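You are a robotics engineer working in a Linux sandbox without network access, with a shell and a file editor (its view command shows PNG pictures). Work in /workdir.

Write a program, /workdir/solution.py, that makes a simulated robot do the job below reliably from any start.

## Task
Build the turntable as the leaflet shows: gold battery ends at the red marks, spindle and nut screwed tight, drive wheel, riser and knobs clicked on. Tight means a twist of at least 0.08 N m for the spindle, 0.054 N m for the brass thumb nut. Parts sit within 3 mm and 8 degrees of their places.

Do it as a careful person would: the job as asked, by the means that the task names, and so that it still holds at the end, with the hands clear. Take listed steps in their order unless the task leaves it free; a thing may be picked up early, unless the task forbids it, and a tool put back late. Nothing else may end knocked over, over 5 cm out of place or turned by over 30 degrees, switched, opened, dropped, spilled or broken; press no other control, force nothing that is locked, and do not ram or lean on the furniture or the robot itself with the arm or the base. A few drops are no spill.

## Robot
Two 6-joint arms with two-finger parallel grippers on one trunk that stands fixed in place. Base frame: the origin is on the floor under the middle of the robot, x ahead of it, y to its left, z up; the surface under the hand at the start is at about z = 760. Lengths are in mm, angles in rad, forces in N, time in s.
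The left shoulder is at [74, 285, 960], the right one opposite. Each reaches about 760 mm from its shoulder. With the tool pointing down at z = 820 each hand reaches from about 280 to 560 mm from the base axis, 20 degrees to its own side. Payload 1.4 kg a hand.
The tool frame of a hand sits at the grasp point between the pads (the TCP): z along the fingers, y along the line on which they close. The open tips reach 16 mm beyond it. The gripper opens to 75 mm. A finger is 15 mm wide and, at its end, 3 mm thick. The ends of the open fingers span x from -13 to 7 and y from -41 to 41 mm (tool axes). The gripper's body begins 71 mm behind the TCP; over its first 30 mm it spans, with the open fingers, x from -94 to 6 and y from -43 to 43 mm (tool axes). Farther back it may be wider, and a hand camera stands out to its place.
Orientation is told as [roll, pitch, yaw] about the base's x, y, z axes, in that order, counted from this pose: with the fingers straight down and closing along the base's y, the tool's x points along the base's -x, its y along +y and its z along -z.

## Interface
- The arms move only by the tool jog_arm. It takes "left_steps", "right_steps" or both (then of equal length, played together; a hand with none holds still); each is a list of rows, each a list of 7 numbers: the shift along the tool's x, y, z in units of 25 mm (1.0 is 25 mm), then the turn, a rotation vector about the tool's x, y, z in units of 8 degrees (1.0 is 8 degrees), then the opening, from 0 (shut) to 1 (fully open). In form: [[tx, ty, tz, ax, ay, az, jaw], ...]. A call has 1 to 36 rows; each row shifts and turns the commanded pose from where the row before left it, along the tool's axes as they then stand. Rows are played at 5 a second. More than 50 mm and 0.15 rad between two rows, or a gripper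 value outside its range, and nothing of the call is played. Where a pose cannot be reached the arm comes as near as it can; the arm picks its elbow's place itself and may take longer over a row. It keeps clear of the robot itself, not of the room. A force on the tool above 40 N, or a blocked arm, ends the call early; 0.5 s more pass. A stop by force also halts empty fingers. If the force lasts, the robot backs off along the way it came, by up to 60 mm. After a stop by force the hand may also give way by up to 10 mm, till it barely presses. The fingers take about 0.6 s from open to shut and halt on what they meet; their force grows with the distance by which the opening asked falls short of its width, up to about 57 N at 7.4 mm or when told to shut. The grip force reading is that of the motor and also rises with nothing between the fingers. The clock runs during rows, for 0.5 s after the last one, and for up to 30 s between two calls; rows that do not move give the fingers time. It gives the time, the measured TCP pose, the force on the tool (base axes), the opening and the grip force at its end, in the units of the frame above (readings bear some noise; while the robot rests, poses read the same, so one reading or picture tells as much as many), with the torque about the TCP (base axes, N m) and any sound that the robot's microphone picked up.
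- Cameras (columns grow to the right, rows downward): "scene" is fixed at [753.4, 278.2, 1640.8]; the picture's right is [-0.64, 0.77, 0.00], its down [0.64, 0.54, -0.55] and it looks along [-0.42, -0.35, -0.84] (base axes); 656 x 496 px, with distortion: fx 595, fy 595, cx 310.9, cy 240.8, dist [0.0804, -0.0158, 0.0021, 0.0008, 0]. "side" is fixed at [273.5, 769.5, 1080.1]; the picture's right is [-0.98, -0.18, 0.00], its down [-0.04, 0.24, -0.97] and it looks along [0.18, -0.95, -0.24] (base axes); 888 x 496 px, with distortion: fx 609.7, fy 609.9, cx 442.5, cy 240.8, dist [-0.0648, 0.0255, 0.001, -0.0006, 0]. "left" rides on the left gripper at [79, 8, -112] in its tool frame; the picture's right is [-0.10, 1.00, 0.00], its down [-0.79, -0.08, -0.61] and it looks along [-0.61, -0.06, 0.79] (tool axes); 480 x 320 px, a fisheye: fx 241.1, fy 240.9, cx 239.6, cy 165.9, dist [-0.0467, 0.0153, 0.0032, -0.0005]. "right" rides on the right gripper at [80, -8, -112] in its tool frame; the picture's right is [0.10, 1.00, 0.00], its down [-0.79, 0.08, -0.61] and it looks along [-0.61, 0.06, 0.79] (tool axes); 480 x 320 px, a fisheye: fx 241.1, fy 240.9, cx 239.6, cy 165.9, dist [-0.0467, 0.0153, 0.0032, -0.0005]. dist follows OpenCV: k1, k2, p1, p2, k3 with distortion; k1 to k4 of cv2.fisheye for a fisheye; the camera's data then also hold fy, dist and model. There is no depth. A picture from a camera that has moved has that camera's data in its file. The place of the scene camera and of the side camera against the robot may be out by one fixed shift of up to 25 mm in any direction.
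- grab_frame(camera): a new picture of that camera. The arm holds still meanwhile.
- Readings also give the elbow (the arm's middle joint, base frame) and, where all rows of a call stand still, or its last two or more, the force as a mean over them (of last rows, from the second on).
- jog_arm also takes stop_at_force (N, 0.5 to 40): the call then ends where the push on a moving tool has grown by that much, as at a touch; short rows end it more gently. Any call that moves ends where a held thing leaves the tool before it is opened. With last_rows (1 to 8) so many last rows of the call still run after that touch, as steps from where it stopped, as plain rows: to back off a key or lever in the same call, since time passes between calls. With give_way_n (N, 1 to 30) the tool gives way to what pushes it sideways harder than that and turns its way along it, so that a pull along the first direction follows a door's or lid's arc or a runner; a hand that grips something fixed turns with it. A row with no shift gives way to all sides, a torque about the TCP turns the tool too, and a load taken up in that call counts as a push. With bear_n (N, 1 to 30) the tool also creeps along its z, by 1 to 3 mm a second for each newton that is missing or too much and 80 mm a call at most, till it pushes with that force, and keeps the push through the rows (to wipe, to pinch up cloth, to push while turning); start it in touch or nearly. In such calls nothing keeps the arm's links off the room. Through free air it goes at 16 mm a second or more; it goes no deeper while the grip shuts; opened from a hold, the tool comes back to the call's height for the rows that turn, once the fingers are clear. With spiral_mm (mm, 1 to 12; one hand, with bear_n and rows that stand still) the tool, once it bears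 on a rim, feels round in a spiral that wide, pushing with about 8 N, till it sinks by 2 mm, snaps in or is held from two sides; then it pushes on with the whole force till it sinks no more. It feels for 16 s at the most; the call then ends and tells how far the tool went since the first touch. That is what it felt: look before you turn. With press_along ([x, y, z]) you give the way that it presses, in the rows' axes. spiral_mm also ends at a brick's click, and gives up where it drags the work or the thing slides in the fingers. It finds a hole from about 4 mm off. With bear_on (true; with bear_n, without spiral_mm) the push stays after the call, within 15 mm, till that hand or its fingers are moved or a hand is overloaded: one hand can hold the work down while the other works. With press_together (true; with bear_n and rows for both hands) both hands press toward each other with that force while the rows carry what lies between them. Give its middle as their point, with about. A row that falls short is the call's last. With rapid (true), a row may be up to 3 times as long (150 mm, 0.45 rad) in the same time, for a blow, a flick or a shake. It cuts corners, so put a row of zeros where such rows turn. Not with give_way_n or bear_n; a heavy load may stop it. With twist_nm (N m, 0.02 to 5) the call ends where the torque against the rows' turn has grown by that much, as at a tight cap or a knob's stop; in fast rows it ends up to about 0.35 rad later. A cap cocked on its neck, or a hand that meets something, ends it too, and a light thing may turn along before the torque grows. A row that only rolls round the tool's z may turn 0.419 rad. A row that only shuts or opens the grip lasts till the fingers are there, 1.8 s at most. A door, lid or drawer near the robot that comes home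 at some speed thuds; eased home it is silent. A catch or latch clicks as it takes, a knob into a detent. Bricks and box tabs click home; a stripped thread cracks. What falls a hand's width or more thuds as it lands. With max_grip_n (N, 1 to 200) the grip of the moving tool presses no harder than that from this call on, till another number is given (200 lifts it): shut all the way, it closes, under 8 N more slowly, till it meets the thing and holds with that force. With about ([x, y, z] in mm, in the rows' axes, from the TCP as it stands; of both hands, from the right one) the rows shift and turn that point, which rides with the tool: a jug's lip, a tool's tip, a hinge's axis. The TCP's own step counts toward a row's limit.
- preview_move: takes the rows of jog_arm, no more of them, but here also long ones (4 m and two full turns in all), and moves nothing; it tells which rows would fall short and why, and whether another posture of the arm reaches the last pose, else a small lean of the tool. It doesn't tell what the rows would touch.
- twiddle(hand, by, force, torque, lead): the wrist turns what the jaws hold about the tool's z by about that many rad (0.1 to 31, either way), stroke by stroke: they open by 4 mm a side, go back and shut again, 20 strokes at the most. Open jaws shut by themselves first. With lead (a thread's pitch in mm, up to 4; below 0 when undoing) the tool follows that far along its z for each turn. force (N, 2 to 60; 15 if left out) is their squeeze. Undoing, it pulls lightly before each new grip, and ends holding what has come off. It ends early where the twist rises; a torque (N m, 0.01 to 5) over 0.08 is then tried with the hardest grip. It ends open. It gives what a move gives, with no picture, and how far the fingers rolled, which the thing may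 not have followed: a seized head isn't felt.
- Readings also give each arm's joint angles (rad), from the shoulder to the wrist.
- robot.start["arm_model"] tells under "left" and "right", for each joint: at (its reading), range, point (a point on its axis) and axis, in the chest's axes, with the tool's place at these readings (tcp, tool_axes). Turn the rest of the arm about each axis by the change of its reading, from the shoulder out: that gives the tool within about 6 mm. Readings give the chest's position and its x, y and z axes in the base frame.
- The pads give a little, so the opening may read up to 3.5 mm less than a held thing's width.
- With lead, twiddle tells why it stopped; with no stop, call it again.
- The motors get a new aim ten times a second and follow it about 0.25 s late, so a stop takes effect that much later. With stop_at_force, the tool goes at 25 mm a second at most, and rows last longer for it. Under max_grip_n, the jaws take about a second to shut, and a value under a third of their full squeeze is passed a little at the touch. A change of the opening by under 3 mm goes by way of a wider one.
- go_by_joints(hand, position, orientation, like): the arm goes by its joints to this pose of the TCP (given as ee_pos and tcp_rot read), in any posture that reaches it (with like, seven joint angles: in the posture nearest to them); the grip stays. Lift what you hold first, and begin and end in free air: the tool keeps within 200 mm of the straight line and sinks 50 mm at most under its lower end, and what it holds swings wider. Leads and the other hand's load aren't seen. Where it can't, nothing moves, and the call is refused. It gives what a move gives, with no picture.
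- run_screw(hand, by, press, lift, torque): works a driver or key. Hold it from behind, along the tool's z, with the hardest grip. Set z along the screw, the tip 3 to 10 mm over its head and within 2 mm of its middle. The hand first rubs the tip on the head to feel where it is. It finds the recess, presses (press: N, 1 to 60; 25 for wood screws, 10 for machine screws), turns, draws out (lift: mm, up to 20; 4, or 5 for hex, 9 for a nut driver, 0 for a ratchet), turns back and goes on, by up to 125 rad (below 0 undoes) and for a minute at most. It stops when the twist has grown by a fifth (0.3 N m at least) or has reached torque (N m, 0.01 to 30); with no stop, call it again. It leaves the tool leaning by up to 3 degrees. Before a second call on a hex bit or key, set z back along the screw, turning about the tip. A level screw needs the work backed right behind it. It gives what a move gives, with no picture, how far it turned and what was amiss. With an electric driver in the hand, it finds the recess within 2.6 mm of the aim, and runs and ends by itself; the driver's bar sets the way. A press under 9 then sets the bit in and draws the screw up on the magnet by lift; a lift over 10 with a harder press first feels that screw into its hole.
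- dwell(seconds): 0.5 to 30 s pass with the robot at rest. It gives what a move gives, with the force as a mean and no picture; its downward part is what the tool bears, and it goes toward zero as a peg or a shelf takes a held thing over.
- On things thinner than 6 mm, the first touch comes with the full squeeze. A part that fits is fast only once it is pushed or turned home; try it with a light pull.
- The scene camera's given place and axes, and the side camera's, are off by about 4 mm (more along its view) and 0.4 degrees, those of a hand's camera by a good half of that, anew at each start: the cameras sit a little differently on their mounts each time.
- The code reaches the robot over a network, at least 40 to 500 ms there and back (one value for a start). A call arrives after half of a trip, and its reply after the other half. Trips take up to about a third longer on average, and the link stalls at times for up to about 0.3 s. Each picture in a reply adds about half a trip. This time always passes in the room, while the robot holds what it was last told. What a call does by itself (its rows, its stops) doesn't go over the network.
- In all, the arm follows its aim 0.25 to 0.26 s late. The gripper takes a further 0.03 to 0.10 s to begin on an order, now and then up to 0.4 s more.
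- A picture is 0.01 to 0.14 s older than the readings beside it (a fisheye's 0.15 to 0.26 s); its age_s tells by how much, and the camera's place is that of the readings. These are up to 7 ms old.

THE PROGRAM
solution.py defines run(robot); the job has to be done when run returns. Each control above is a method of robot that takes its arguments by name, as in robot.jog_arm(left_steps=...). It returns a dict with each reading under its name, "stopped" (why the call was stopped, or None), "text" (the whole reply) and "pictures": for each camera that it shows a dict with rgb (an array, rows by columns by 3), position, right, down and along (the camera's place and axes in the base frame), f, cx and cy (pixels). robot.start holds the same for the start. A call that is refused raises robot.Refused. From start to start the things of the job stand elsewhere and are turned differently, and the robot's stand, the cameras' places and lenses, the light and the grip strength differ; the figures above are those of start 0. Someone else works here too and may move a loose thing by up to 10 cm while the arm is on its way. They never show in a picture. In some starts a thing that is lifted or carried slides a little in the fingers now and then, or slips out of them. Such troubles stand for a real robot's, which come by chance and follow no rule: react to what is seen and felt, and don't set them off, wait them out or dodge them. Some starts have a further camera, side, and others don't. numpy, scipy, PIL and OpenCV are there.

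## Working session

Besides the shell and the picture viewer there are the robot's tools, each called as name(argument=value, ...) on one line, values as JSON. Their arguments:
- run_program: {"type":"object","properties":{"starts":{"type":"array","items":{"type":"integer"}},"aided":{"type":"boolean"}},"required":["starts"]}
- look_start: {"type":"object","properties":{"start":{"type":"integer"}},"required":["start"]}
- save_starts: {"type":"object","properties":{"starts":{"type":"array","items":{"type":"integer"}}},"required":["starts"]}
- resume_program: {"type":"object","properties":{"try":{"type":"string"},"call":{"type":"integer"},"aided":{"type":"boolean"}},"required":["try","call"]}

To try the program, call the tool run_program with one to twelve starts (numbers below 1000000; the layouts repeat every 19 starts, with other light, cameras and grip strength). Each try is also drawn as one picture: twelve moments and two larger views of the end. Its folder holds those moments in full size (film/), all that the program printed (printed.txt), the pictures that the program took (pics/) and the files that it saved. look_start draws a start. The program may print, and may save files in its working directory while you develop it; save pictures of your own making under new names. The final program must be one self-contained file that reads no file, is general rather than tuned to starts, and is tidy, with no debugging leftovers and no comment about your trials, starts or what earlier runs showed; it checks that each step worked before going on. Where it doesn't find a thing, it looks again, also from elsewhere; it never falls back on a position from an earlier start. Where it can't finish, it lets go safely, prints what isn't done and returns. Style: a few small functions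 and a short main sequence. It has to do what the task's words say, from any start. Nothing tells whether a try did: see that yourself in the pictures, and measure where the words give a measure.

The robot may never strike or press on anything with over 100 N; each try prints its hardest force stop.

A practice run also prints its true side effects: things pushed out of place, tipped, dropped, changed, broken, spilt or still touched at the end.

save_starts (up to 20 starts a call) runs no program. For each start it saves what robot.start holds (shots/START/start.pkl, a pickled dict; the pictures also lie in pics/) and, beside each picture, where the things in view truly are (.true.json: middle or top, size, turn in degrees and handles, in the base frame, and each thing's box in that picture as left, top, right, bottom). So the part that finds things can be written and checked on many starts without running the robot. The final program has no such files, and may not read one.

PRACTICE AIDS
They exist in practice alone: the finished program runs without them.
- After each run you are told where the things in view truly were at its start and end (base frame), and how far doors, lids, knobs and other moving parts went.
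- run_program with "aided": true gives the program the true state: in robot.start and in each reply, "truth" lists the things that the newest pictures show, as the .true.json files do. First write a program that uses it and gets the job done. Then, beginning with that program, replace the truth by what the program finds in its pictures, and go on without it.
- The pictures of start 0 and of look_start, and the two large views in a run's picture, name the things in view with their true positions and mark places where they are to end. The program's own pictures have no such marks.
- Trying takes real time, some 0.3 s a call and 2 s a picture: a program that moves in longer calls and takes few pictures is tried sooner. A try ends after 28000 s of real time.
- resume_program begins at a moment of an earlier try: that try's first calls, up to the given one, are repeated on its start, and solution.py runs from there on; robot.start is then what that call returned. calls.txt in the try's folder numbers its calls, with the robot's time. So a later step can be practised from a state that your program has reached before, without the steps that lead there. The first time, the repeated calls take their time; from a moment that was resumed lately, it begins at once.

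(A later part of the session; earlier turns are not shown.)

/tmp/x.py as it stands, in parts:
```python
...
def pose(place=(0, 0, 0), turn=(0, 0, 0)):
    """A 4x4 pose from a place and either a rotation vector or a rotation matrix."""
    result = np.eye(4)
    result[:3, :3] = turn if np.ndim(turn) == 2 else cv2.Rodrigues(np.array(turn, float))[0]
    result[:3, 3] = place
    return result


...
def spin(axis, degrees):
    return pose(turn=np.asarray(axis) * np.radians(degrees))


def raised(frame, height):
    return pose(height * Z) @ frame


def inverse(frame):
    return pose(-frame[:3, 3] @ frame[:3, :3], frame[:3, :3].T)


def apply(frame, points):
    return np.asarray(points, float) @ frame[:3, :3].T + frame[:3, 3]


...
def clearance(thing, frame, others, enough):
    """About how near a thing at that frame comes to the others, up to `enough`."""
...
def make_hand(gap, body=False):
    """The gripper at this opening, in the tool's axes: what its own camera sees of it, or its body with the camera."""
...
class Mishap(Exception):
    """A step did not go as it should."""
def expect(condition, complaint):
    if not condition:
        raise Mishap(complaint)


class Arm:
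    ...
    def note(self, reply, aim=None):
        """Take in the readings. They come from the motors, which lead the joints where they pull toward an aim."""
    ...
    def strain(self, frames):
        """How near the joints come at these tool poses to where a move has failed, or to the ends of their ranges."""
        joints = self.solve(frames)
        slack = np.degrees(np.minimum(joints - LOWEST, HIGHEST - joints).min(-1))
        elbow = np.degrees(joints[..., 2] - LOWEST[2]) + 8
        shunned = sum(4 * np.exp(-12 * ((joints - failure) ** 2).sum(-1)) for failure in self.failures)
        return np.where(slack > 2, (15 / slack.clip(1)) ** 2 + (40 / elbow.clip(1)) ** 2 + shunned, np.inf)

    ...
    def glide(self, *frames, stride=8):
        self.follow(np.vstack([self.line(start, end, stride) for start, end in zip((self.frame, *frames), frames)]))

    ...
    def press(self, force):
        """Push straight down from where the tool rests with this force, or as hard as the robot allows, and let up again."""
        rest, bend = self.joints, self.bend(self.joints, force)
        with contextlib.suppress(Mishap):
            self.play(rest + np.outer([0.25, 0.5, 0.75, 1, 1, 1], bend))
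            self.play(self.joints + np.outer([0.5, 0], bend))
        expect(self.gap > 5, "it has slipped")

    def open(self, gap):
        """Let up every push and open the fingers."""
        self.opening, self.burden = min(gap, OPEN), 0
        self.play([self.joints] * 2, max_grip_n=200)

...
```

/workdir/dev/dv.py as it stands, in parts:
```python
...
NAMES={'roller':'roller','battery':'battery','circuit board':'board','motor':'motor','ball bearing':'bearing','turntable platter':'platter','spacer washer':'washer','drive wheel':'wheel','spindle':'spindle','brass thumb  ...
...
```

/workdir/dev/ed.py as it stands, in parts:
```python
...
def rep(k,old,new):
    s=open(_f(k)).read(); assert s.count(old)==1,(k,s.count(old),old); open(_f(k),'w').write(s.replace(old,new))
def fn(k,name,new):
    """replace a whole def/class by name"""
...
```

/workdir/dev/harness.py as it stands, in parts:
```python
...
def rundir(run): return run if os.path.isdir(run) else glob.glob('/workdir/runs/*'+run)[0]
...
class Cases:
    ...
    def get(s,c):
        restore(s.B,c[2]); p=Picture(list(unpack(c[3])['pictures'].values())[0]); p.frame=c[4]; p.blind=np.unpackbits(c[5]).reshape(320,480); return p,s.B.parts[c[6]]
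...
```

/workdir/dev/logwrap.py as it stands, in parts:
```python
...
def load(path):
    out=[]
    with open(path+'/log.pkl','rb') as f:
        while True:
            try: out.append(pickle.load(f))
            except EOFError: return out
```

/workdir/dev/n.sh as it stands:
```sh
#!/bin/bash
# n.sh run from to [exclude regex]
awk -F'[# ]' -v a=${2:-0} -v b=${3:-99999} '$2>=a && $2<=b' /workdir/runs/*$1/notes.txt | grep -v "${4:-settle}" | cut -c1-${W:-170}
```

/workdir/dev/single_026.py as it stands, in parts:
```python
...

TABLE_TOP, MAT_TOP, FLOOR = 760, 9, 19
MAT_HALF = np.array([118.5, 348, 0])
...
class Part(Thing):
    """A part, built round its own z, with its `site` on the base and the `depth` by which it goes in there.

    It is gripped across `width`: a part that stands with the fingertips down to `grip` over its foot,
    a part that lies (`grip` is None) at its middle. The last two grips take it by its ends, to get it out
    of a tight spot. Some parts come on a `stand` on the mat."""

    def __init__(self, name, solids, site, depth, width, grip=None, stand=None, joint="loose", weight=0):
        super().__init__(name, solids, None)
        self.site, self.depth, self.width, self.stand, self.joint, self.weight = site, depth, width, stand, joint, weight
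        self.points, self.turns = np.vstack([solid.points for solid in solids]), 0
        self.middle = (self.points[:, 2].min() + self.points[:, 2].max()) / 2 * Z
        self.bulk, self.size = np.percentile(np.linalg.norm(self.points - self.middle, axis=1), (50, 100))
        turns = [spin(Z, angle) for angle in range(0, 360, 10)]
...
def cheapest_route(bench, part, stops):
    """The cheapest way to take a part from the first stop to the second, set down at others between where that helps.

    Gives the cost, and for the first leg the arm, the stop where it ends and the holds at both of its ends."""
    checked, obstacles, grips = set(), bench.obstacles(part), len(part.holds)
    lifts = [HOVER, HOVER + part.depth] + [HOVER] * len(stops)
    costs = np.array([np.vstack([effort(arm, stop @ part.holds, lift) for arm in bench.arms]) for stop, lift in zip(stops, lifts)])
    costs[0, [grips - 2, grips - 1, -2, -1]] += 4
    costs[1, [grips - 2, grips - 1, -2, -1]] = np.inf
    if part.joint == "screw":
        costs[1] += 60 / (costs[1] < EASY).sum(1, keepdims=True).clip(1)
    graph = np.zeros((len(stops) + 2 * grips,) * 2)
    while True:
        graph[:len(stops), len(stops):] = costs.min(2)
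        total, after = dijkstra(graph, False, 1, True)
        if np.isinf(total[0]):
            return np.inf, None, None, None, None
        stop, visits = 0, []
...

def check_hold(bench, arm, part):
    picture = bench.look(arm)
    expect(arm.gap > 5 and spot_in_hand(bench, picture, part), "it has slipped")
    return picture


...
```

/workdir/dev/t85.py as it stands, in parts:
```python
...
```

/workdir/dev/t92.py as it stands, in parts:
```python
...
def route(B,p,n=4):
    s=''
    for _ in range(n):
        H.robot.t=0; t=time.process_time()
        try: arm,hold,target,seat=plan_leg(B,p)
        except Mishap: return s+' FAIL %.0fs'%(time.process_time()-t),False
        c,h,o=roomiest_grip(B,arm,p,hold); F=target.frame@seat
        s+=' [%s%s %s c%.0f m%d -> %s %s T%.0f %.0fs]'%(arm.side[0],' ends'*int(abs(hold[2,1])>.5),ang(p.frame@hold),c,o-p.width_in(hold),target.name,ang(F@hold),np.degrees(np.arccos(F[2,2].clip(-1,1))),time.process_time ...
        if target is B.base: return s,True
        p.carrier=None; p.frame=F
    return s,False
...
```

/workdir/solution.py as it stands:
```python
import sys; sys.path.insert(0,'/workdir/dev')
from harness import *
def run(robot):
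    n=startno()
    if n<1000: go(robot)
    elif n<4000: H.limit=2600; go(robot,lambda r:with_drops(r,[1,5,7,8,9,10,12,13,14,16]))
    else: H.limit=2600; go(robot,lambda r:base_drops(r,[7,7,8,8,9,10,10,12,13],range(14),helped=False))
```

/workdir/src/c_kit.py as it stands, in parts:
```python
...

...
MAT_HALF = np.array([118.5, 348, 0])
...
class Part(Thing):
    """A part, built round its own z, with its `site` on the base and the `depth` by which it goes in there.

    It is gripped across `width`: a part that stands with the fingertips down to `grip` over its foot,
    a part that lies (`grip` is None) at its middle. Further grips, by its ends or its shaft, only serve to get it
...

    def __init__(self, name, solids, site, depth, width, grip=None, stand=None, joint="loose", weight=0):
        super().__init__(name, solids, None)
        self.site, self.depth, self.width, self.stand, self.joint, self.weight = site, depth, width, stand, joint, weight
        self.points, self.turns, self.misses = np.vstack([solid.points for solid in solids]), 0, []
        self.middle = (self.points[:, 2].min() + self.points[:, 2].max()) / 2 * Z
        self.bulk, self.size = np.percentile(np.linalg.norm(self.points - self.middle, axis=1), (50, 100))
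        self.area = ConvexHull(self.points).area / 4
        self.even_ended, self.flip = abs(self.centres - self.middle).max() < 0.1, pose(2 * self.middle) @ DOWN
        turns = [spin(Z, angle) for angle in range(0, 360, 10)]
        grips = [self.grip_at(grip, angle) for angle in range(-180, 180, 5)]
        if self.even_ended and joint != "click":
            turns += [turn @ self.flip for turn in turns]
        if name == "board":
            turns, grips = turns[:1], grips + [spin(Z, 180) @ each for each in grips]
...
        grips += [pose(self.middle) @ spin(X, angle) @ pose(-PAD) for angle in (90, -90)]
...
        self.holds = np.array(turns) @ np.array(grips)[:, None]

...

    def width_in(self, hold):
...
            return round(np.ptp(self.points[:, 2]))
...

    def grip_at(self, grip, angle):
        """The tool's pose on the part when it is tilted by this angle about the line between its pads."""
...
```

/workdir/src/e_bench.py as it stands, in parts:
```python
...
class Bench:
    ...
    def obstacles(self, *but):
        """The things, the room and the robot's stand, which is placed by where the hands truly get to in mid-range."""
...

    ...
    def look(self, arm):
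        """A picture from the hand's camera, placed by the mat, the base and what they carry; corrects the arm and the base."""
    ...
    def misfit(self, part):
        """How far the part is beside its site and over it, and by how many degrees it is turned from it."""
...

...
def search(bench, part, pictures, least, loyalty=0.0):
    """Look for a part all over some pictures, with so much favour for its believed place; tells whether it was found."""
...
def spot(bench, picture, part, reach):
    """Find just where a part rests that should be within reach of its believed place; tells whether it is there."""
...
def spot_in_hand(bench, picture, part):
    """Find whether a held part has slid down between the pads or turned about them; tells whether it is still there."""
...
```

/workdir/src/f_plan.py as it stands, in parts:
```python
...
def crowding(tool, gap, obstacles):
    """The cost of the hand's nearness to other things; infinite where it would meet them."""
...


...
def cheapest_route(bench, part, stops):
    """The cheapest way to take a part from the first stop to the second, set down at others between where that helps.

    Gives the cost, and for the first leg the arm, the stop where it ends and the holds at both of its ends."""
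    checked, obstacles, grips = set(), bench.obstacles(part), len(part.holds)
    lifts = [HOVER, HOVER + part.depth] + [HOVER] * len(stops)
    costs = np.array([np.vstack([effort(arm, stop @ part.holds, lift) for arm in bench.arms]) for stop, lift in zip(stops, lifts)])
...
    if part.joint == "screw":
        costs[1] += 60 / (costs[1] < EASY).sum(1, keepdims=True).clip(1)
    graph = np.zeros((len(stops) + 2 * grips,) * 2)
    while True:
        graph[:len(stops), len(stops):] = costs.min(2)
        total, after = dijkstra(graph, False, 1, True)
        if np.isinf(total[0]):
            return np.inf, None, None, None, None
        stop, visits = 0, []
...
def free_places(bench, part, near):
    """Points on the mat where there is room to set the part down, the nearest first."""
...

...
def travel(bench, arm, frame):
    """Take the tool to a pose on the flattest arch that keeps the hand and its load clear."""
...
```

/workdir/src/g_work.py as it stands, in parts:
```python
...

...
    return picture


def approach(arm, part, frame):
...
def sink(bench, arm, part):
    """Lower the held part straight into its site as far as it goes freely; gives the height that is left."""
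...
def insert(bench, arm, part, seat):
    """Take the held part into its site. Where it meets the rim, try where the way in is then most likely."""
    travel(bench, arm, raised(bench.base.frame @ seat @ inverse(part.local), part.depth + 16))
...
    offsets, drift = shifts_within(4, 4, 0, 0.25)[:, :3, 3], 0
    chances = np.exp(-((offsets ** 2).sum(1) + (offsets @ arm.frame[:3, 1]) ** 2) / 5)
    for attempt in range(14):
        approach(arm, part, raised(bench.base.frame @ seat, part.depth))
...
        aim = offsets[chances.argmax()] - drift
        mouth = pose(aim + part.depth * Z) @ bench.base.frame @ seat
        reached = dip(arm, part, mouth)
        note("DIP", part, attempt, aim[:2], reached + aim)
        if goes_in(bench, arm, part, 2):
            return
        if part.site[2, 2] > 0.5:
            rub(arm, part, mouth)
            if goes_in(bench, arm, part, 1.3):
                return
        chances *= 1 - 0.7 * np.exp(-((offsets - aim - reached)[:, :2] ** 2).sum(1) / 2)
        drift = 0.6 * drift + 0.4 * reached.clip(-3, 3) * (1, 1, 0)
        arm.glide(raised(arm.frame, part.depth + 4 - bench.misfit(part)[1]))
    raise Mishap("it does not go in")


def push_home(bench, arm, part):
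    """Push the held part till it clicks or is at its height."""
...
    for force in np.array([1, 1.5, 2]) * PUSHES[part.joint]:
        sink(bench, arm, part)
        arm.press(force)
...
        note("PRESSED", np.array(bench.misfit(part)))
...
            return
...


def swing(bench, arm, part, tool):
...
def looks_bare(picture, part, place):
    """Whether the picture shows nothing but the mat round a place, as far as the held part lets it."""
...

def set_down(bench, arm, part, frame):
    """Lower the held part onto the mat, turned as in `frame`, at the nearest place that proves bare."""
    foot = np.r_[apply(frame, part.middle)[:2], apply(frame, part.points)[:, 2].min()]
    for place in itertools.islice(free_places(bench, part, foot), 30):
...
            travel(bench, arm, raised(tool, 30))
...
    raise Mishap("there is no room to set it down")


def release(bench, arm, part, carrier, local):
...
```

```bash
cd /workdir/dev && grep -c "not in (0, 1)" ../src/e_bench.py && python - <<'E'
from ed import *
fn('g','push_home','''
def push_home(bench, arm, part):
    """Push the held part till it clicks or is at its height."""
    left = np.inf
    for force in np.array([1, 1.5, 2]) * PUSHES[part.joint]:
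        sink(bench, arm, part)
        arm.press(force)
        left = min(left, bench.misfit(part)[1])
        note("PRESSED", np.array(bench.misfit(part)))
        if "snap" in arm.heard or (part.joint != "click" and left < 1.5):
            return
    expect(left < (1 if part.joint == "click" else 2.5), "it does not go home")
''')
fn('g','check_hold','''
def check_hold(bench, arm, part, frame):
    """See that the part is still in the fingers, and so that the hand has room to bring it to that pose; gives the picture."""
    picture, body = bench.look(arm), make_hand(round(arm.gap), True)
    expect(arm.gap > 3 and spot_in_hand(bench, picture, part), "it has slipped")
    expect(clearance(body, frame @ inverse(part.local), bench.obstacles(), 1) > 0, "it has turned in the fingers")
    return picture
''')
rep('g',"""part.depth + 16))
    check_hold(bench, arm, part)""","""part.depth + 16))
    check_hold(bench, arm, part, bench.base.frame @ seat)""")
rep('g',"""        check_hold(bench, arm, part)
        aim""","""        check_hold(bench, arm, part, bench.base.frame @ seat)
        aim""")
fn('g','set_down','''
def set_down(bench, arm, part, frame):
    """Lower the held part onto the mat, turned as in `frame`, at the nearest place that proves bare."""
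    foot = np.r_[apply(frame, part.middle)[:2], apply(frame, part.points)[:, 2].min()]
    for place in itertools.islice(free_places(bench, part, foot), 30):
        rest = pose(place - foot) @ frame
        tool = rest @ inverse(part.local)
        if np.isfinite(arm.strain(tool) + crowding(raised(tool, 2), round(arm.gap) + MARGIN, bench.obstacles())):
            travel(bench, arm, raised(tool, 30))
            if looks_bare(check_hold(bench, arm, part, rest), part, place):
                arm.glide(raised(rest @ inverse(part.local), -1.5), stride=4)
                return release(bench, arm, part, None, rest)
    raise Mishap("there is no room to set it down")
''')
rep('c',"""        grips += [pose(self.middle) @ spin(X, angle) @ pose(-PAD) for angle in (90, -90)]
""","""        self.proper_grips = len(grips)
        grips += [pose(self.middle) @ spin(X, angle) @ pose(-PAD) for angle in (90, -90)]
        if name == "spindle":
            grips += [pose(z * Z) @ spin(Y, angle) @ pose(-PAD) for z in (32, 50) for angle in range(0, 360, 15)]
""")
rep('c',"""The last two grips take it by its ends, to get it out
    of a tight spot. Some parts come on a `stand` on the mat.""","""Further grips, by its ends or its shaft, only serve to get it
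    out of a tight spot. Some parts come on a `stand` on the mat.""")
fn('c','width_in','''
    def width_in(self, hold):
        if abs(hold[2, 1]) > 0.5:
            return round(np.ptp(self.points[:, 2]))
        return SHAFT if self.name == "spindle" and apply(hold, PAD)[2] > 28 else self.width
''')
rep('c',"TABLE_TOP, MAT_TOP, FLOOR = 760, 9, 19","TABLE_TOP, MAT_TOP, FLOOR, SHAFT = 760, 9, 19, 8")
rep('f',"""    costs[0, [grips - 2, grips - 1, -2, -1]] += 4
    costs[1, [grips - 2, grips - 1, -2, -1]] = np.inf
""","""    makeshift = np.arange(2 * grips) % grips >= part.proper_grips
    costs[:, makeshift] += 3
    costs[1, makeshift] = np.inf
""")
E
grep -n "arm.gap > 5\|self.gap > 5" ../src/*.py; python t85.py 028_start4007:482 | cut -c1-150 & python t92.py 21 29 | cut -c1-200; wait; python t52.py | cut -c1-200 | grep "motor\|spindle\|nut\|knob\|bearing"
```

```text
1
../src/d_arm.py:242:        expect(self.gap > 5, "it has slipped")
#482 PLAN spindle 9 left (-38, -120) mat (45, 100) t=0
      028_start4007:482 cost 0.0  rise 0.0 margin 12 53.5 s
21 spindle  88 [ 12 -36  36] [l (44, -93) c5 m6 -> mat (-45, 110) T0 31s] [l (-5, -30) c0 m12 -> base (-5, 60) T0 0s]
29 spindle  98 [126 -81   6] [r (-21, -82) c11 m6 -> mat (-6, 90) T99 38s] [r (-39, -90) c0 m12 -> base (60, 0) T0 1s]
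2 2
motor    gain3 48/26@45:306 hand 85/79@38:284 shut 88/86@38:273 site 87/78@38:293 spot 99/85@38:267 xerr3 88/116@45:301 xfar 19/62@38:658 xgain 1/6@45:301
spindle  gain3 14/0@45:596 hand 67/44@45:596 shut 74/72@38:488 site 82/48@38:658 spot 71/55@45:474 xerr3 140/481@45:418 xfar 39/55@45:704 xgain 5/10@45:596
bearing  gain3 52/29@45:717 hand 82/80@45:721 shut 92/79@45:714 site 89/80@38:658 spot 96/78@45:706 xerr3 24/174@45:721 xfar 24/61@45:714 xgain 2/5@38:617
nut      gain3 79/51@45:870 hand 143/118@45:870 shut 133/114@45:867 site 132/91@38:967 spot 135/127@45:864 xerr3 33/80@45:874 xfar 30/14@38:724 xgain 1/1@45:874
knob     gain3 50/41@38:886 hand 99/84@45:991 shut 108/81@45:1016 site 107/91@45:1059 spot 122/108@45:1007 xerr3 85/226@45:991 xfar 13/94@38:937 xgain 7/15@38:886
```

```bash
cd /workdir && python dev/build.py /tmp/x.py && cp dev/sol_dev.py solution.py && cat solution.py && rm -rf /tmp/src_ctx10 && cp -r src /tmp/src_ctx10
```

```text
unused eye in outline
1686 lines, longest 147
import sys; sys.path.insert(0,'/workdir/dev')
from harness import *
def run(robot): go(robot)
```

run_program(starts=[133,134,141,142,143,144,148,151])

```text
start 133: the program ran to its end; ended at 1392 s after 750 calls; force stops 0; side effects: none; picture: runs/029_start133/film.png
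truly, at the start (base frame, mm): roller middle [532.0, -142.0, 783.0], turned -90.0 degrees; roller middle [532.0, -198.0, 783.0], turned -90.0 degrees; roller middle [532.0, -254.0, 783.0], turned -90.0 degrees; roller middle [532.0, -310.0, 783.0], turned -90.0 degrees; battery middle [378.0, -141.0, 779.0], turned -90.0 degrees; battery middle [378.0, -193.0, 779.0], turned -90.0 degrees; circuit board middle [456.0, -312.0, 784.0], turned -90.0 degrees; motor middle [492.0, -431.0, 772.0], turned -37.0 degrees; ball bearing middle [358.0, 140.0, 780.0], turned -90.0 degrees; turntable platter middle [480.0, 210.0, 782.0], turned -90.0 degrees; spacer washer middle [358.0, 195.0, 779.0], turned -90.0 degrees; drive wheel middle [458.0, -197.0, 774.0], turned -90.0 degrees; spindle middle [411.0, -262.0, 799.0], turned -171.0 degrees; brass thumb nut middle [317.0, 164.0, 766.0], turned -115.0 degrees; display riser middle [334.0, 288.0, 786.0], turned 95.0 degrees; control knob middle [378.0, -250.0, 776.0], turned -90.0 degrees
truly, at the end (base frame, mm): roller middle [508.0, 40.0, 797.0], turned -45.0 degrees; roller middle [426.0, 41.0, 797.0], turned -135.0 degrees; roller middle [508.0, -41.0, 797.0], turned -135.0 degrees; roller middle [425.0, -41.0, 797.0], turned -45.0 degrees; battery middle [467.0, -36.0, 786.0], turned -90.0 degrees; circuit board middle [415.0, 0.0, 793.0], turned -90.0 degrees; motor middle [527.0, 0.0, 791.0], turned 54.0 degrees; turntable platter middle [467.0, 0.0, 812.0], turned -120.0 degrees; spacer washer middle [467.0, 0.0, 827.0], turned -40.0 degrees; drive wheel middle [527.0, 0.0, 801.0], turned -79.0 degrees; spindle middle [467.0, 0.0, 810.0], turned -70.0 degrees; brass thumb nut middle [467.0, 0.0, 836.0],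 turned -154.0 degrees; display riser middle [467.0, 0.0, 831.0], turned 145.0 degrees; control knob middle [366.0, 24.0, 797.0], turned 103.0 degrees; control knob middle [366.0, -24.0, 797.0], turned -35.0 degrees; mobile phone middle [553.0, -655.0, 1084.0], turned -112.0 degrees
The turntable is built.
finds 1 cpu 254

start 134: the program ran to its end; ended at 1387 s after 821 calls; force stops 0; side effects: none; picture: runs/029_start134/film.png
truly, at the start (base frame, mm): roller middle [482.0, -92.0, 783.0], turned -90.0 degrees; roller middle [482.0, -148.0, 783.0], turned -90.0 degrees; roller middle [482.0, -204.0, 783.0], turned -90.0 degrees; roller middle [482.0, -260.0, 783.0], turned -90.0 degrees; battery middle [328.0, -91.0, 779.0], turned -90.0 degrees; battery middle [328.0, -143.0, 779.0], turned -90.0 degrees; circuit board middle [406.0, -262.0, 784.0], turned -90.0 degrees; motor middle [229.0, -94.0, 772.0], turned 18.0 degrees; ball bearing middle [308.0, 190.0, 780.0], turned -90.0 degrees; turntable platter middle [430.0, 260.0, 782.0], turned -90.0 degrees; spacer washer middle [308.0, 245.0, 779.0], turned -90.0 degrees; drive wheel middle [389.0, -145.0, 774.0], turned -56.0 degrees; spindle middle [375.0, -240.0, 799.0], turned -87.0 degrees; brass thumb nut middle [228.0, 144.0, 766.0], turned -74.0 degrees; display riser middle [236.0, 315.0, 777.0], turned 77.0 degrees; control knob middle [270.0, -225.0, 767.0], turned 142.0 degrees
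truly, at the end (base frame, mm): roller middle [457.0, 89.0, 797.0], turned -46.0 degrees; roller middle [375.0, 90.0, 797.0], turned 44.0 degrees; roller middle [455.0, 7.0, 797.0], turned -136.0 degrees; roller middle [374.0, 8.0, 797.0], turned -46.0 degrees; battery middle [415.0, 84.0, 786.0], turned 89.0 degrees; battery middle [415.0, 12.0, 786.0], turned -91.0 degrees; circuit board middle [362.0, 49.0, 793.0], turned -91.0 degrees; motor middle [475.0, 47.0, 791.0], turned 65.0 degrees; ball bearing middle [415.0, 49.0, 805.0], turned 172.0 degrees; turntable platter middle [415.0, 49.0, 812.0], turned -101.0 degrees; spacer washer middle [415.0, 49.0, 827.0], turned -19.0 degrees; drive wheel middle [475.0, 47.0, 801.0], turned -39.0 degrees; spindle middle [415.0, 48.0, 810.0], turned 8.0 degrees; brass thumb nut middle [415.0, 48.0, 836.0], turned 4.0 degrees; display riser middle [415.0, 49.0, 831.0], turned -59.0 degrees; control knob middle [314.0, 74.0, 797.0], turned -67.0 degrees
The turntable is built.
finds 0 cpu 248

start 141: the program ran to its end; ended at 1358 s after 741 calls; force stops 0; side effects: none; picture: runs/029_start141/film.png
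truly, at the start (base frame, mm): roller middle [532.0, -142.0, 783.0], turned -90.0 degrees; roller middle [532.0, -198.0, 783.0], turned -90.0 degrees; roller middle [532.0, -254.0, 783.0], turned -90.0 degrees; roller middle [532.0, -310.0, 783.0], turned -90.0 degrees; battery middle [378.0, -141.0, 779.0], turned -90.0 degrees; battery middle [378.0, -193.0, 779.0], turned -90.0 degrees; circuit board middle [456.0, -312.0, 784.0], turned -90.0 degrees; motor middle [283.0, -412.0, 772.0], turned -11.0 degrees; ball bearing middle [358.0, 140.0, 780.0], turned -90.0 degrees; turntable platter middle [477.0, 231.0, 782.0], turned 88.0 degrees; spacer washer middle [358.0, 195.0, 779.0], turned -90.0 degrees; drive wheel middle [462.0, -186.0, 774.0], turned -105.0 degrees; spindle middle [408.0, -246.0, 799.0], turned -78.0 degrees; brass thumb nut middle [360.0, 300.0, 775.0], turned -138.0 degrees; display riser middle [387.0, 369.0, 783.0], turned -53.0 degrees; control knob middle [333.0, -279.0, 776.0], turned -168.0 degrees
truly, at the end (base frame, mm): roller middle [507.0, 40.0, 797.0], turned -45.0 degrees; roller middle [426.0, 41.0, 797.0], turned -136.0 degrees; roller middle [508.0, -42.0, 797.0], turned -135.0 degrees; roller middle [425.0, -41.0, 797.0], turned -45.0 degrees; battery middle [466.0, 36.0, 786.0], turned 90.0 degrees; battery middle [466.0, -37.0, 786.0], turned -90.0 degrees; circuit board middle [415.0, 0.0, 793.0], turned -90.0 degrees; motor middle [526.0, 0.0, 791.0], turned -21.0 degrees; ball bearing middle [467.0, 0.0, 805.0], turned -27.0 degrees; turntable platter middle [467.0, -1.0, 812.0], turned 58.0 degrees; spacer washer middle [467.0, 0.0, 827.0], turned -39.0 degrees; drive wheel middle [526.0, 0.0, 801.0], turned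 -97.0 degrees; spindle middle [467.0, 0.0, 810.0], turned -17.0 degrees; brass thumb nut middle [467.0, 0.0, 836.0], turned 103.0 degrees; display riser middle [467.0, -1.0, 831.0], turned 177.0 degrees; control knob middle [366.0, 24.0, 797.0], turned -28.0 degrees
The turntable is built.
finds 1 cpu 271

start 142: the program ran to its end; ended at 1297 s after 713 calls; force stops 0; side effects: none; picture: runs/029_start142/film.png
truly, at the start (base frame, mm): roller middle [482.0, -142.0, 783.0], turned -90.0 degrees; roller middle [482.0, -198.0, 783.0], turned -90.0 degrees; roller middle [482.0, -254.0, 783.0], turned -90.0 degrees; roller middle [482.0, -310.0, 783.0], turned -90.0 degrees; battery middle [328.0, -141.0, 779.0], turned -90.0 degrees; battery middle [328.0, -193.0, 779.0], turned -90.0 degrees; circuit board middle [406.0, -312.0, 784.0], turned -90.0 degrees; motor middle [372.0, -384.0, 772.0], turned 111.0 degrees; ball bearing middle [308.0, 140.0, 780.0], turned -90.0 degrees; turntable platter middle [430.0, 210.0, 782.0], turned -90.0 degrees; spacer washer middle [308.0, 195.0, 779.0], turned -90.0 degrees; drive wheel middle [408.0, -197.0, 774.0], turned -90.0 degrees; spindle middle [439.0, -261.0, 799.0], turned 19.0 degrees; brass thumb nut middle [255.0, 183.0, 766.0], turned -132.0 degrees; display riser middle [308.0, 256.0, 786.0], turned -96.0 degrees; control knob middle [366.0, -270.0, 776.0], turned -19.0 degrees
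truly, at the end (base frame, mm): roller middle [457.0, 40.0, 797.0], turned -45.0 degrees; roller middle [376.0, 41.0, 797.0], turned -135.0 degrees; roller middle [457.0, -41.0, 797.0], turned -135.0 degrees; roller middle [375.0, -42.0, 797.0], turned -45.0 degrees; battery middle [416.0, 35.0, 786.0], turned 90.0 degrees; battery middle [417.0, -37.0, 786.0], turned -90.0 degrees; circuit board middle [365.0, 0.0, 793.0], turned -90.0 degrees; motor middle [476.0, -1.0, 791.0], turned -149.0 degrees; ball bearing middle [417.0, -1.0, 805.0], turned 108.0 degrees; turntable platter middle [417.0, -1.0, 812.0], turned -120.0 degrees; spacer washer middle [417.0, -1.0, 827.0], turned -18.0 degrees; drive wheel middle [476.0, -1.0, 801.0], turned -90.0 degrees; spindle middle [417.0, -1.0, 810.0], turned 50.0 degrees; brass thumb nut middle [417.0, -1.0, 836.0], turned -82.0 degrees; display riser middle [417.0, -1.0, 831.0], turned 133.0 degrees; control knob middle [316.0, 24.0, 797.0], turned 40.0 degrees
The turntable is built.
finds 0 cpu 245

start 143: the program ran to its end; ended at 1250 s after 630 calls; force stops 0; side effects: none; picture: runs/029_start143/film.png
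truly, at the start (base frame, mm): roller middle [482.0, 8.0, 783.0], turned -90.0 degrees; roller middle [482.0, -48.0, 783.0], turned -90.0 degrees; roller middle [482.0, -104.0, 783.0], turned -90.0 degrees; roller middle [482.0, -160.0, 783.0], turned -90.0 degrees; battery middle [328.0, 9.0, 779.0], turned -90.0 degrees; battery middle [328.0, -43.0, 779.0], turned -90.0 degrees; circuit board middle [406.0, -162.0, 784.0], turned -90.0 degrees; motor middle [234.0, 29.0, 772.0], turned 20.0 degrees; ball bearing middle [308.0, 290.0, 780.0], turned -90.0 degrees; turntable platter middle [430.0, 360.0, 782.0], turned -90.0 degrees; spacer washer middle [308.0, 345.0, 779.0], turned -90.0 degrees; drive wheel middle [415.0, -36.0, 774.0], turned -32.0 degrees; spindle middle [408.0, -102.0, 801.0], turned -90.0 degrees; brass thumb nut middle [308.0, 400.0, 775.0], turned -90.0 degrees; display riser middle [382.0, 481.0, 786.0], turned -76.0 degrees; control knob middle [227.0, -92.0, 767.0], turned 47.0 degrees
truly, at the end (base frame, mm): roller middle [457.0, 191.0, 797.0], turned -45.0 degrees; roller middle [376.0, 191.0, 797.0], turned -135.0 degrees; roller middle [457.0, 109.0, 797.0], turned -135.0 degrees; roller middle [376.0, 109.0, 797.0], turned -45.0 degrees; battery middle [417.0, 186.0, 786.0], turned 90.0 degrees; battery middle [416.0, 114.0, 786.0], turned -90.0 degrees; circuit board middle [364.0, 150.0, 793.0], turned -90.0 degrees; motor middle [476.0, 150.0, 791.0], turned -70.0 degrees; ball bearing middle [416.0, 150.0, 805.0], turned 167.0 degrees; turntable platter middle [416.0, 150.0, 812.0], turned -113.0 degrees; spacer washer middle [416.0, 150.0, 827.0], turned -43.0 degrees; drive wheel middle [476.0, 150.0, 801.0], turned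 -10.0 degrees; spindle middle [417.0, 150.0, 810.0], turned -49.0 degrees; brass thumb nut middle [417.0, 150.0, 836.0], turned 135.0 degrees; display riser middle [416.0, 150.0, 831.0], turned -122.0 degrees; control knob middle [316.0, 174.0, 797.0], turned -68.0 degrees
The turntable is built.
finds 1 cpu 256

start 144: the program ran to its end; ended at 1536 s after 806 calls; force stops 0; side effects: none; picture: runs/029_start144/film.png
truly, at the start (base frame, mm): roller middle [532.0, -42.0, 783.0], turned -90.0 degrees; roller middle [532.0, -98.0, 783.0], turned -90.0 degrees; roller middle [532.0, -154.0, 783.0], turned -90.0 degrees; roller middle [532.0, -210.0, 783.0], turned -90.0 degrees; battery middle [378.0, -41.0, 779.0], turned -90.0 degrees; battery middle [378.0, -93.0, 779.0], turned -90.0 degrees; circuit board middle [456.0, -212.0, 784.0], turned -90.0 degrees; motor middle [278.0, -107.0, 772.0], turned -35.0 degrees; ball bearing middle [358.0, 240.0, 780.0], turned -90.0 degrees; turntable platter middle [480.0, 310.0, 782.0], turned -90.0 degrees; spacer washer middle [358.0, 295.0, 779.0], turned -90.0 degrees; drive wheel middle [458.0, -97.0, 774.0], turned -90.0 degrees; spindle middle [489.0, -172.0, 799.0], turned -90.0 degrees; brass thumb nut middle [288.0, 300.0, 766.0], turned -139.0 degrees; display riser middle [424.0, 436.0, 786.0], turned 81.0 degrees; control knob middle [401.0, -147.0, 776.0], turned 122.0 degrees
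truly, at the end (base frame, mm): roller middle [507.0, 142.0, 797.0], turned -45.0 degrees; roller middle [426.0, 141.0, 797.0], turned 45.0 degrees; roller middle [507.0, 60.0, 797.0], turned -135.0 degrees; roller middle [426.0, 60.0, 797.0], turned -45.0 degrees; battery middle [466.0, 137.0, 786.0], turned 90.0 degrees; battery middle [467.0, 65.0, 786.0], turned -89.0 degrees; circuit board middle [414.0, 100.0, 793.0], turned -90.0 degrees; motor middle [526.0, 102.0, 791.0], turned 8.0 degrees; ball bearing middle [466.0, 101.0, 805.0], turned -19.0 degrees; turntable platter middle [466.0, 101.0, 812.0], turned -109.0 degrees; spacer washer middle [466.0, 101.0, 827.0], turned -29.0 degrees; drive wheel middle [526.0, 102.0, 801.0], turned -64.0 degrees; spindle middle [466.0, 101.0, 810.0], turned -89.0 degrees; brass thumb nut middle [466.0, 101.0, 836.0], turned 137.0 degrees; display riser middle [466.0, 101.0, 831.0], turned 11.0 degrees; control knob middle [366.0, 76.0, 797.0], turned 132.0 degrees
The turntable is built.
finds 2 cpu 290

start 148: the program ran to its end; ended at 1604 s after 722 calls; force stops 0; side effects: none; picture: runs/029_start148/film.png
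truly, at the start (base frame, mm): roller middle [482.0, -142.0, 783.0], turned -90.0 degrees; roller middle [482.0, -198.0, 783.0], turned -90.0 degrees; roller middle [482.0, -254.0, 783.0], turned -90.0 degrees; roller middle [482.0, -310.0, 783.0], turned -90.0 degrees; battery middle [328.0, -141.0, 779.0], turned -90.0 degrees; battery middle [328.0, -193.0, 779.0], turned -90.0 degrees; circuit board middle [406.0, -312.0, 784.0], turned -90.0 degrees; motor middle [226.0, -58.0, 772.0], turned 159.0 degrees; ball bearing middle [308.0, 140.0, 780.0], turned -90.0 degrees; turntable platter middle [430.0, 210.0, 782.0], turned -90.0 degrees; spacer washer middle [308.0, 195.0, 779.0], turned -90.0 degrees; drive wheel middle [435.0, -197.0, 774.0], turned 18.0 degrees; spindle middle [408.0, -252.0, 801.0], turned -90.0 degrees; brass thumb nut middle [266.0, 259.0, 766.0], turned -131.0 degrees; display riser middle [259.0, 392.0, 777.0], turned 58.0 degrees; control knob middle [370.0, -226.0, 776.0], turned 127.0 degrees
truly, at the end (base frame, mm): roller middle [457.0, 40.0, 797.0], turned -45.0 degrees; roller middle [376.0, 41.0, 797.0], turned -135.0 degrees; roller middle [458.0, -42.0, 797.0], turned -135.0 degrees; roller middle [375.0, -41.0, 797.0], turned -45.0 degrees; battery middle [416.0, 36.0, 786.0], turned 90.0 degrees; battery middle [416.0, -37.0, 786.0], turned -90.0 degrees; circuit board middle [365.0, 0.0, 793.0], turned -90.0 degrees; motor middle [476.0, -1.0, 791.0], turned 99.0 degrees; ball bearing middle [416.0, 0.0, 805.0], turned 108.0 degrees; turntable platter middle [416.0, 0.0, 812.0], turned -131.0 degrees; spacer washer middle [416.0, 0.0, 827.0], turned 139.0 degrees; drive wheel middle [476.0, -1.0, 801.0], turned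 19.0 degrees; spindle middle [417.0, 0.0, 810.0], turned -90.0 degrees; brass thumb nut middle [417.0, 0.0, 836.0], turned 89.0 degrees; display riser middle [416.0, 0.0, 831.0], turned -112.0 degrees; control knob middle [316.0, -24.0, 797.0], turned -54.0 degrees
The turntable is built.
finds 0 cpu 236

start 151: the program ran to its end; ended at 1609 s after 990 calls; force stops 0; side effects: none; picture: runs/029_start151/film.png
truly, at the start (base frame, mm): roller middle [532.0, -92.0, 783.0], turned -90.0 degrees; roller middle [532.0, -148.0, 783.0], turned -90.0 degrees; roller middle [532.0, -204.0, 783.0], turned -90.0 degrees; roller middle [532.0, -260.0, 783.0], turned -90.0 degrees; battery middle [378.0, -91.0, 779.0], turned -90.0 degrees; battery middle [378.0, -143.0, 779.0], turned -90.0 degrees; circuit board middle [456.0, -262.0, 784.0], turned -90.0 degrees; motor middle [300.0, -14.0, 772.0], turned 57.0 degrees; ball bearing middle [358.0, 190.0, 780.0], turned -90.0 degrees; turntable platter middle [432.0, 369.0, 782.0], turned 12.0 degrees; spacer washer middle [358.0, 245.0, 779.0], turned -90.0 degrees; drive wheel middle [475.0, -140.0, 774.0], turned 59.0 degrees; spindle middle [418.0, -196.0, 799.0], turned 106.0 degrees; brass thumb nut middle [292.0, 311.0, 766.0], turned 43.0 degrees; display riser middle [284.0, 441.0, 777.0], turned 96.0 degrees; control knob middle [333.0, -193.0, 776.0], turned -48.0 degrees
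truly, at the end (base frame, mm): roller middle [507.0, 90.0, 797.0], turned -45.0 degrees; roller middle [426.0, 91.0, 797.0], turned 45.0 degrees; roller middle [507.0, 8.0, 797.0], turned -135.0 degrees; roller middle [425.0, 9.0, 797.0], turned -45.0 degrees; battery middle [466.0, 85.0, 786.0], turned 90.0 degrees; battery middle [467.0, 13.0, 786.0], turned -90.0 degrees; circuit board middle [415.0, 49.0, 793.0], turned -90.0 degrees; motor middle [526.0, 49.0, 791.0], turned 86.0 degrees; ball bearing middle [467.0, 49.0, 805.0], turned 89.0 degrees; turntable platter middle [466.0, 49.0, 812.0], turned -28.0 degrees; spacer washer middle [466.0, 49.0, 827.0], turned 173.0 degrees; drive wheel middle [526.0, 49.0, 801.0], turned 82.0 degrees; spindle middle [467.0, 49.0, 810.0], turned 80.0 degrees; brass thumb nut middle [467.0, 49.0, 836.0], turned -87.0 degrees; display riser middle [466.0, 49.0, 831.0], turned 142.0 degrees; control knob middle [366.0, 26.0, 797.0], turned 72.0 degrees
The turntable is built.
finds 0 cpu 236
```

```bash
cd /workdir; cat > dev/q.py <<'E'
"""compact digest of dev runs"""
import sys,glob,re,collections
for d in sorted(sum((glob.glob('/workdir/runs/%s*'%a) for a in sys.argv[1:]),[])):
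    L=open(d+'/notes.txt').read().split('\n'); out=[]; dips=[]
    for l in L:
        w=l.split()
        if ' PLAN ' in l: dips.append([w[2][:4]+'*'*(' mat ' in l),0,0])
        if ' DIP ' in l: dips[-1][1]+=1
        if 'PRESSED' in l: dips[-1][2]+=1
        if re.search('MISHAP|FIND|SLID|NOT BARE',l) and 'twist' not in l: out.append(' '.join(w)[:62].replace('MISHAP in ','M:'))
    se=sorted((float(l.split()[3]),l.split()[2],l.split()[0]) for l in L if ' seated ' in l)[:2]
    lk=sorted(float(l.split()[3]) for l in L if '  look ' in l and 'MISHAP' not in l)[:1]
    print(d.split('/')[-1],'dips',*['%s:%d/%d'%tuple(x) for x in dips if x[1]>2 or x[2]>2 or '*' in x[0]],'| seated',*['%.2f %s%s'%x for x in se],'| look',*lk,'| refused',sum('REFUSED' in l for l in L),'snaps',sum('snap' in l for l in L))
    if out: print('    ',' | '.join(out))
E
python dev/q.py 029 028_start1
```

```text
028_start117 dips batt*:0/0 | seated 0.48 spindle#424 0.59 board#424 | look 0.79 | refused 0 snaps 4
028_start119 dips roll:5/1 batt*:0/0 wash:1/3 | seated 0.49 board#624 0.59 spindle#624 | look 0.67 | refused 0 snaps 4
     #700 M:push_home it does not go home | #702 FIND washer t=1049 | #721 M:grasp the fingers missed it | #723 FIND washer t=1111
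028_start121 dips batt*:0/0 spin*:0/0 | seated 0.75 spindle#477 0.83 motor#272 | look 0.7 | refused 0 snaps 4
028_start130 dips roll:6/1 batt*:0/0 knob*:0/0 | seated 0.40 board#502 0.60 motor#328 | look 0.46 | refused 0 snaps 4
     #689 M:grasp the fingers missed it | #691 FIND knob t=1216
029_start133 dips roll:3/1 batt*:0/0 | seated 0.36 board#494 0.66 board#494 | look 0.62 | refused 0 snaps 4
     #422 M:screw the fingers missed it | #424 FIND spindle t=739
029_start134 dips roll:7/1 batt*:0/0 spin:6/0 | seated 0.76 motor#578 0.79 board#578 | look 0.75 | refused 0 snaps 4
029_start141 dips batt*:0/0 | seated 0.50 board#488 0.81 spindle#488 | look 0.0 | refused 0 snaps 4
     #258 M:grasp it is not where it was seen | #259 FIND motor t=446
029_start142 dips batt*:0/0 | seated 0.65 board#446 0.68 spindle#446 | look 0.77 | refused 0 snaps 4
029_start143 dips batt*:0/0 | seated 0.54 board#393 0.57 spindle#393 | look 0.77 | refused 0 snaps 4
     #177 SLID 0.64 1.14 73 [0.,0.,-5.2,-0.,0.5,0.] 13.00 | #591 M:insert stopped in row 11 (left hand): the held  | #593 M:set_down it has slipped | #595 FIND riser t=1190
029_start144 dips roll:4/1 batt*:0/0 batt:1/3 | seated 0.55 spindle#521 0.69 battery#521 | look 0.0 | refused 0 snaps 4
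     #263 M:push_home it does not go home | #265 FIND battery t=484 | #294 SLID 0.82 1.11 157 [1.4,0.,0.1,0.1,-4.3,-0.] 39.10 | #587 M:carry stopped in row 4 (left hand): the held th | #587 FIND nut t=1111 | #726 SLID 0.80 1.04 72 [-0.4,-0.7,-0.7,-4.8,2.7,-0.] 18.00
029_start148 dips batt*:0/0 | seated 0.73 motor#247 0.78 spindle#453 | look 0.48 | refused 0 snaps 4
029_start151 dips roll:13/1 roll:7/1 batt*:0/0 | seated 0.61 board#710 0.70 spindle#710 | look 0.53 | refused 0 snaps 4
     #507 SLID 0.86 1.08 108 [-0.3,-0.2,-1.3,-1.8,2.5,0.] 28.30 | #756 SLID 0.78 1.26 59 [-0.,0.,-1.6,0.2,0.4,-0.] 17.50 | #921 SLID 0.56 0.86 11 [-0.7,-0.2,-0.9,-0.9,3.3,-0.] 17.80 | #973 SLID 0.44 0.87 246 [-0.5,-1.1,-2.3,-2.9,1.3,0.] 47.90
```

```bash
cd /workdir/dev && python - <<'E'
from harness import *
for s in(117,119,121,130,4002,4007,2021,2030):
    T={}
    for name,k,r in load(rundir('028_start%d'%s)):
        t=r.get('truth')
        if t:
            for x in (t['things'] if isinstance(t,dict) else t): T[x['name']]=x
    print(s,*['%s %.1f'%(NAMES.get(n,n)[:4],x['tilt']) for n,x in T.items() if n in NAMES])
E
for s in 029_start151 029_start134 028_start130 028_start119; do echo $s; grep "PLAN roller\|DIP roller" ../runs/$s/notes.txt | awk '/PLAN/{printf "\n%s %s %s%s->%s%s:",$4,$5,$6,$7,$9,$10} /DIP/{printf " %s%s",$1,$6}'; echo; done
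```

```text
117 roll 90.0 batt 90.0 boar 7.0 moto 0.0 bear 0.0 plat 0.0 wash 0.0 whee 0.0 spin 0.0 nut 0.0 rise 0.0 knob 0.0
119 roll 90.0 batt 90.0 boar 0.0 moto 0.0 bear 0.0 plat 0.0 wash 0.0 whee 0.0 spin 0.0 nut 0.0 rise 0.0 knob 0.0
121 roll 90.0 batt 90.0 boar 7.0 moto 0.0 bear 0.0 plat 0.0 wash 0.0 whee 0.0 spin 0.0 nut 0.0 rise 0.0 knob 0.0
130 roll 90.0 batt 90.0 boar 0.0 moto 0.0 bear 0.0 plat 0.0 wash 0.0 whee 0.0 spin 0.0 nut 0.0 rise 0.0 knob 0.0
4002 roll 90.0 batt 90.0 boar 0.0 moto 0.0 bear 180.0 plat 0.0 wash 0.0 whee 0.0 spin 0.0 nut 0.0 rise 0.0 knob 0.0
4007 roll 90.0 batt 90.0 boar 1.0 moto 0.0 bear 0.0 plat 0.0 wash 0.0 whee 0.0 spin 86.0 nut 0.0 rise 12.0 knob 0.0
2021 roll 90.0 batt 90.0 boar 7.0 moto 0.0 bear 180.0 plat 0.0 wash 0.0 whee 0.0 spin 0.0 nut 180.0 rise 0.0 knob 0.0
2030 roll 90.0 batt 90.0 boar 7.0 moto 0.0 bear 0.0 plat 0.0 wash 0.0 whee 90.0 spin 0.0 nut 0.0 rise 0.0 knob 0.0
029_start151

0 left (32,-4)->(27,41): #61[0.4,2.2,-1.4] #67[-0.6,-2.1,-2.6] #79[1.6,0.1,-1.9] #92[-3.,-1.6,-2.2] #111[-0.4,-0.3,-1.7] #125[-0.7,2.1,-1.7] #137[1.,0.7,-2.6] #148[-1.7,-0.7,-2.1] #157[0.2,-0.6,-2.6] #170[-1.5,0.7,-1.8] #180[3.6,1.6,-3.1] #194[-0.3,-1.3,-2.2] #205[1.4,-0.,-2.5]
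1 right (14,-4)->(22,131): #237[1.4,2.6,0.8] #242[-0.6,1.4,-1.4] #253[0.8,-0.4,-0.1] #270[-5.2,-1.7,-3.6] #286[0.4,1.,-0.2] #299[0.6,-0.9,-0.3] #311[-2.8,-1.9,-4.]
2 right (10,-4)->(22,-49): #332[-1.4,0.2,-4.4]
3 right (15,-4)->(15,41): #355[1.5,-1.4,-3.4]
029_start134

0 left (25,0)->(18,45): #58[-0.8,0.,-2.] #68[1.5,0.8,-2.2] #82[-1.2,0.7,-1.5] #87[0.6,-1.2,-2.1] #100[-1.1,-1.8,-2.9] #117[-0.8,0.7,-1.9] #130[1.5,2.6,-4.4]
1 right (10,0)->(14,135): #165[-0.3,0.4,-3.5]
2 right (10,0)->(14,-45): #192[-0.4,0.6,-3.3]
3 right (10,0)->(10,45): #221[2.,-2.1,-4.1]
028_start130

0 left (32,0)->(27,45): #57[0.8,-0.2,-1.5] #67[0.6,-0.5,-1.7] #80[-0.9,-0.6,0.1] #88[0.3,1.2,-1.8] #100[-1.2,-2.,0.3] #110[-0.6,2.2,-5.3]
1 right (18,0)->(25,135): #137[-0.5,-0.7,-4.]
2 right (14,0)->(22,-45): #163[-0.5,0.1,-3.8]
3 right (20,0)->(20,45): #189[-0.6,1.5,-3.1]
028_start119

0 right (40,0)->(41,45): #71[-0.3,0.7,-1.3] #83[-0.3,0.6,-0.9] #96[0.4,-0.9,-0.5] #105[-0.4,-1.3,-1.1] #117[1.,-0.8,-3.7]
1 right (27,0)->(32,-45): #152[0.5,-0.5,-2.1]
2 right (25,0)->(32,-45): #181[-1.2,-3.,-6.7]
3 right (25,0)->(27,45): #211[-0.7,1.,-2.4]
```

```bash
cd /workdir/dev && W=110 ./n.sh 029_start133 408 450 'look \|settle' | head -30; W=110 ./n.sh 029_start144 245 285 'look \|settle'; grep -h "look . 0.[0-4]" ../runs/029_start14[148]/notes.txt ../runs/028_start130/notes.txt | cut -c1-90 | head -12
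```

```text
#410   shut 20.50 22.40 [-0.9,-0.9,-2.9,-0.1,0.4,0.1]
#411 STROKE 5.27 -99.64 [-0.9,1.2,-1.8] [-0.1,2.4,-0.7,1.3,0.3,-0.6]
#422   shut 6.80 28.70 [-1.4,0.4,4.5,-0.3,-0.2,0.1]
#422   MISHAP in screw the fingers missed it
#424 FIND spindle t=739
#429 SEARCH spindle 2 0.95 [17.,-0.1,50.] tilt 0 ENTERED cpu 13.3
#434 SEARCH spindle 2 0.97 [17.,1.,49.8] tilt 0 ENTERED cpu 6.8
#434 PLAN spindle 9 right (15, 44) base (15, 44) t=783
#436   spot spindle 0.86 0.86 156 [0.1,-0.2,-0.]
#439   shut 18.10 22.60 [0.7,-0.3,0.2,0.2,0.1,-0.1]
#440   spot spindle 0.75 0.75 132 [0.2,-0.,0.]
#442   press 8 [0.4,-0.8,-0.1,-0.,-0.,-0.1]
#442 swing 100 -100 -0.27
#443 STROKE 5.55 -99.81 [-0.8,1.1,-1.4] [-0.1,2.,0.2,0.5,0.2,-0.5]
#448   shut 20.50 21.40 [-0.1,-0.1,-4.9,-0.4,-0.,0.3]
#449   ! stopped in row 26 (right hand): the torque grew by the amount asked
#450 STROKE 6.03 -72.41 [1.,-0.1,-3.2] [0.,0.1,-0.2,0.1,0.,0.2]
#245   inhand 1.11 1.13 74 [0.,-0.,0.1,-0.,-0.6,0.] 12.90
#253 DIP battery 0 [0.,0.] [-2.2,0.7,-2.7]
#257   press 8.00 [-0.2,1.5,-0.2,0.2,0.3,0.2]
#257 PRESSED [2.6,7.1,0.6]
#260   press 12.00 [1.1,1.3,0.3,0.,-0.2,0.1]
#260 PRESSED [1.2,4.5,0.2]
#263   press 16.00 [-0.7,0.1,-0.5,0.2,0.1,-0.1]
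#263 PRESSED [1.3,4.,0.2]
#263   MISHAP in push_home it does not go home
#265 FIND battery t=484
#269 SEARCH battery 2 1.27 [16.2,-36.1,26.] tilt 90 ENTERED cpu 6.5
#273 SEARCH battery 2 1.25 [16.1,-35.8,25.6] tilt 90 ENTERED cpu 6.6
#273 PLAN battery 5 left (20, 0) base (20, 0) t=502
#275   spot battery 1.09 1.09 116 [0.1,0.,0.2]
#279   shut 12.90 22.40 [0.9,1.,-0.,-0.1,-0.,0.1]
#280   spot battery 1.06 1.06 36 [-0.6,0.1,0.5]
#282   press 8.00 [-1.,-1.,-0.1,-0.,0.1,-0.2]
#282 PRESSED [1.8,-0.5,0.2]
#285   seated battery 1.10 [-0.2,-0.2,-0.8]
#285 PLAN board 6 right (25, 0) base (25, 0) t=528
#261   look r 0.00 0 [0.4,0.3,0.1,0.1,-0.1,0.1] base [-0.,0.,-0.1]
#265   look r 0.00 0 [-0.2,0.7,0.,0.1,-0.,0.2] base [-0.,0.,-0.1]
#267   look r 0.00 0 [-0.,0.1,-0.,0.,0.,0.] base [-0.,0.,-0.1]
#34   look r 0.00 7 [-0.1,-0.2,-0.1,-0.1,0.,0.] base [0.,-0.4,0.2]
#599   look l 0.48 1085 [0.3,-0.4,0.3,-0.1,-0.1,-0.] base [-0.4,-0.6,-0.3]
#23   look l 0.46 41 [0.7,-0.,0.3,-0.,-0.1,-0.1] base [0.1,-0.,-0.1]
```

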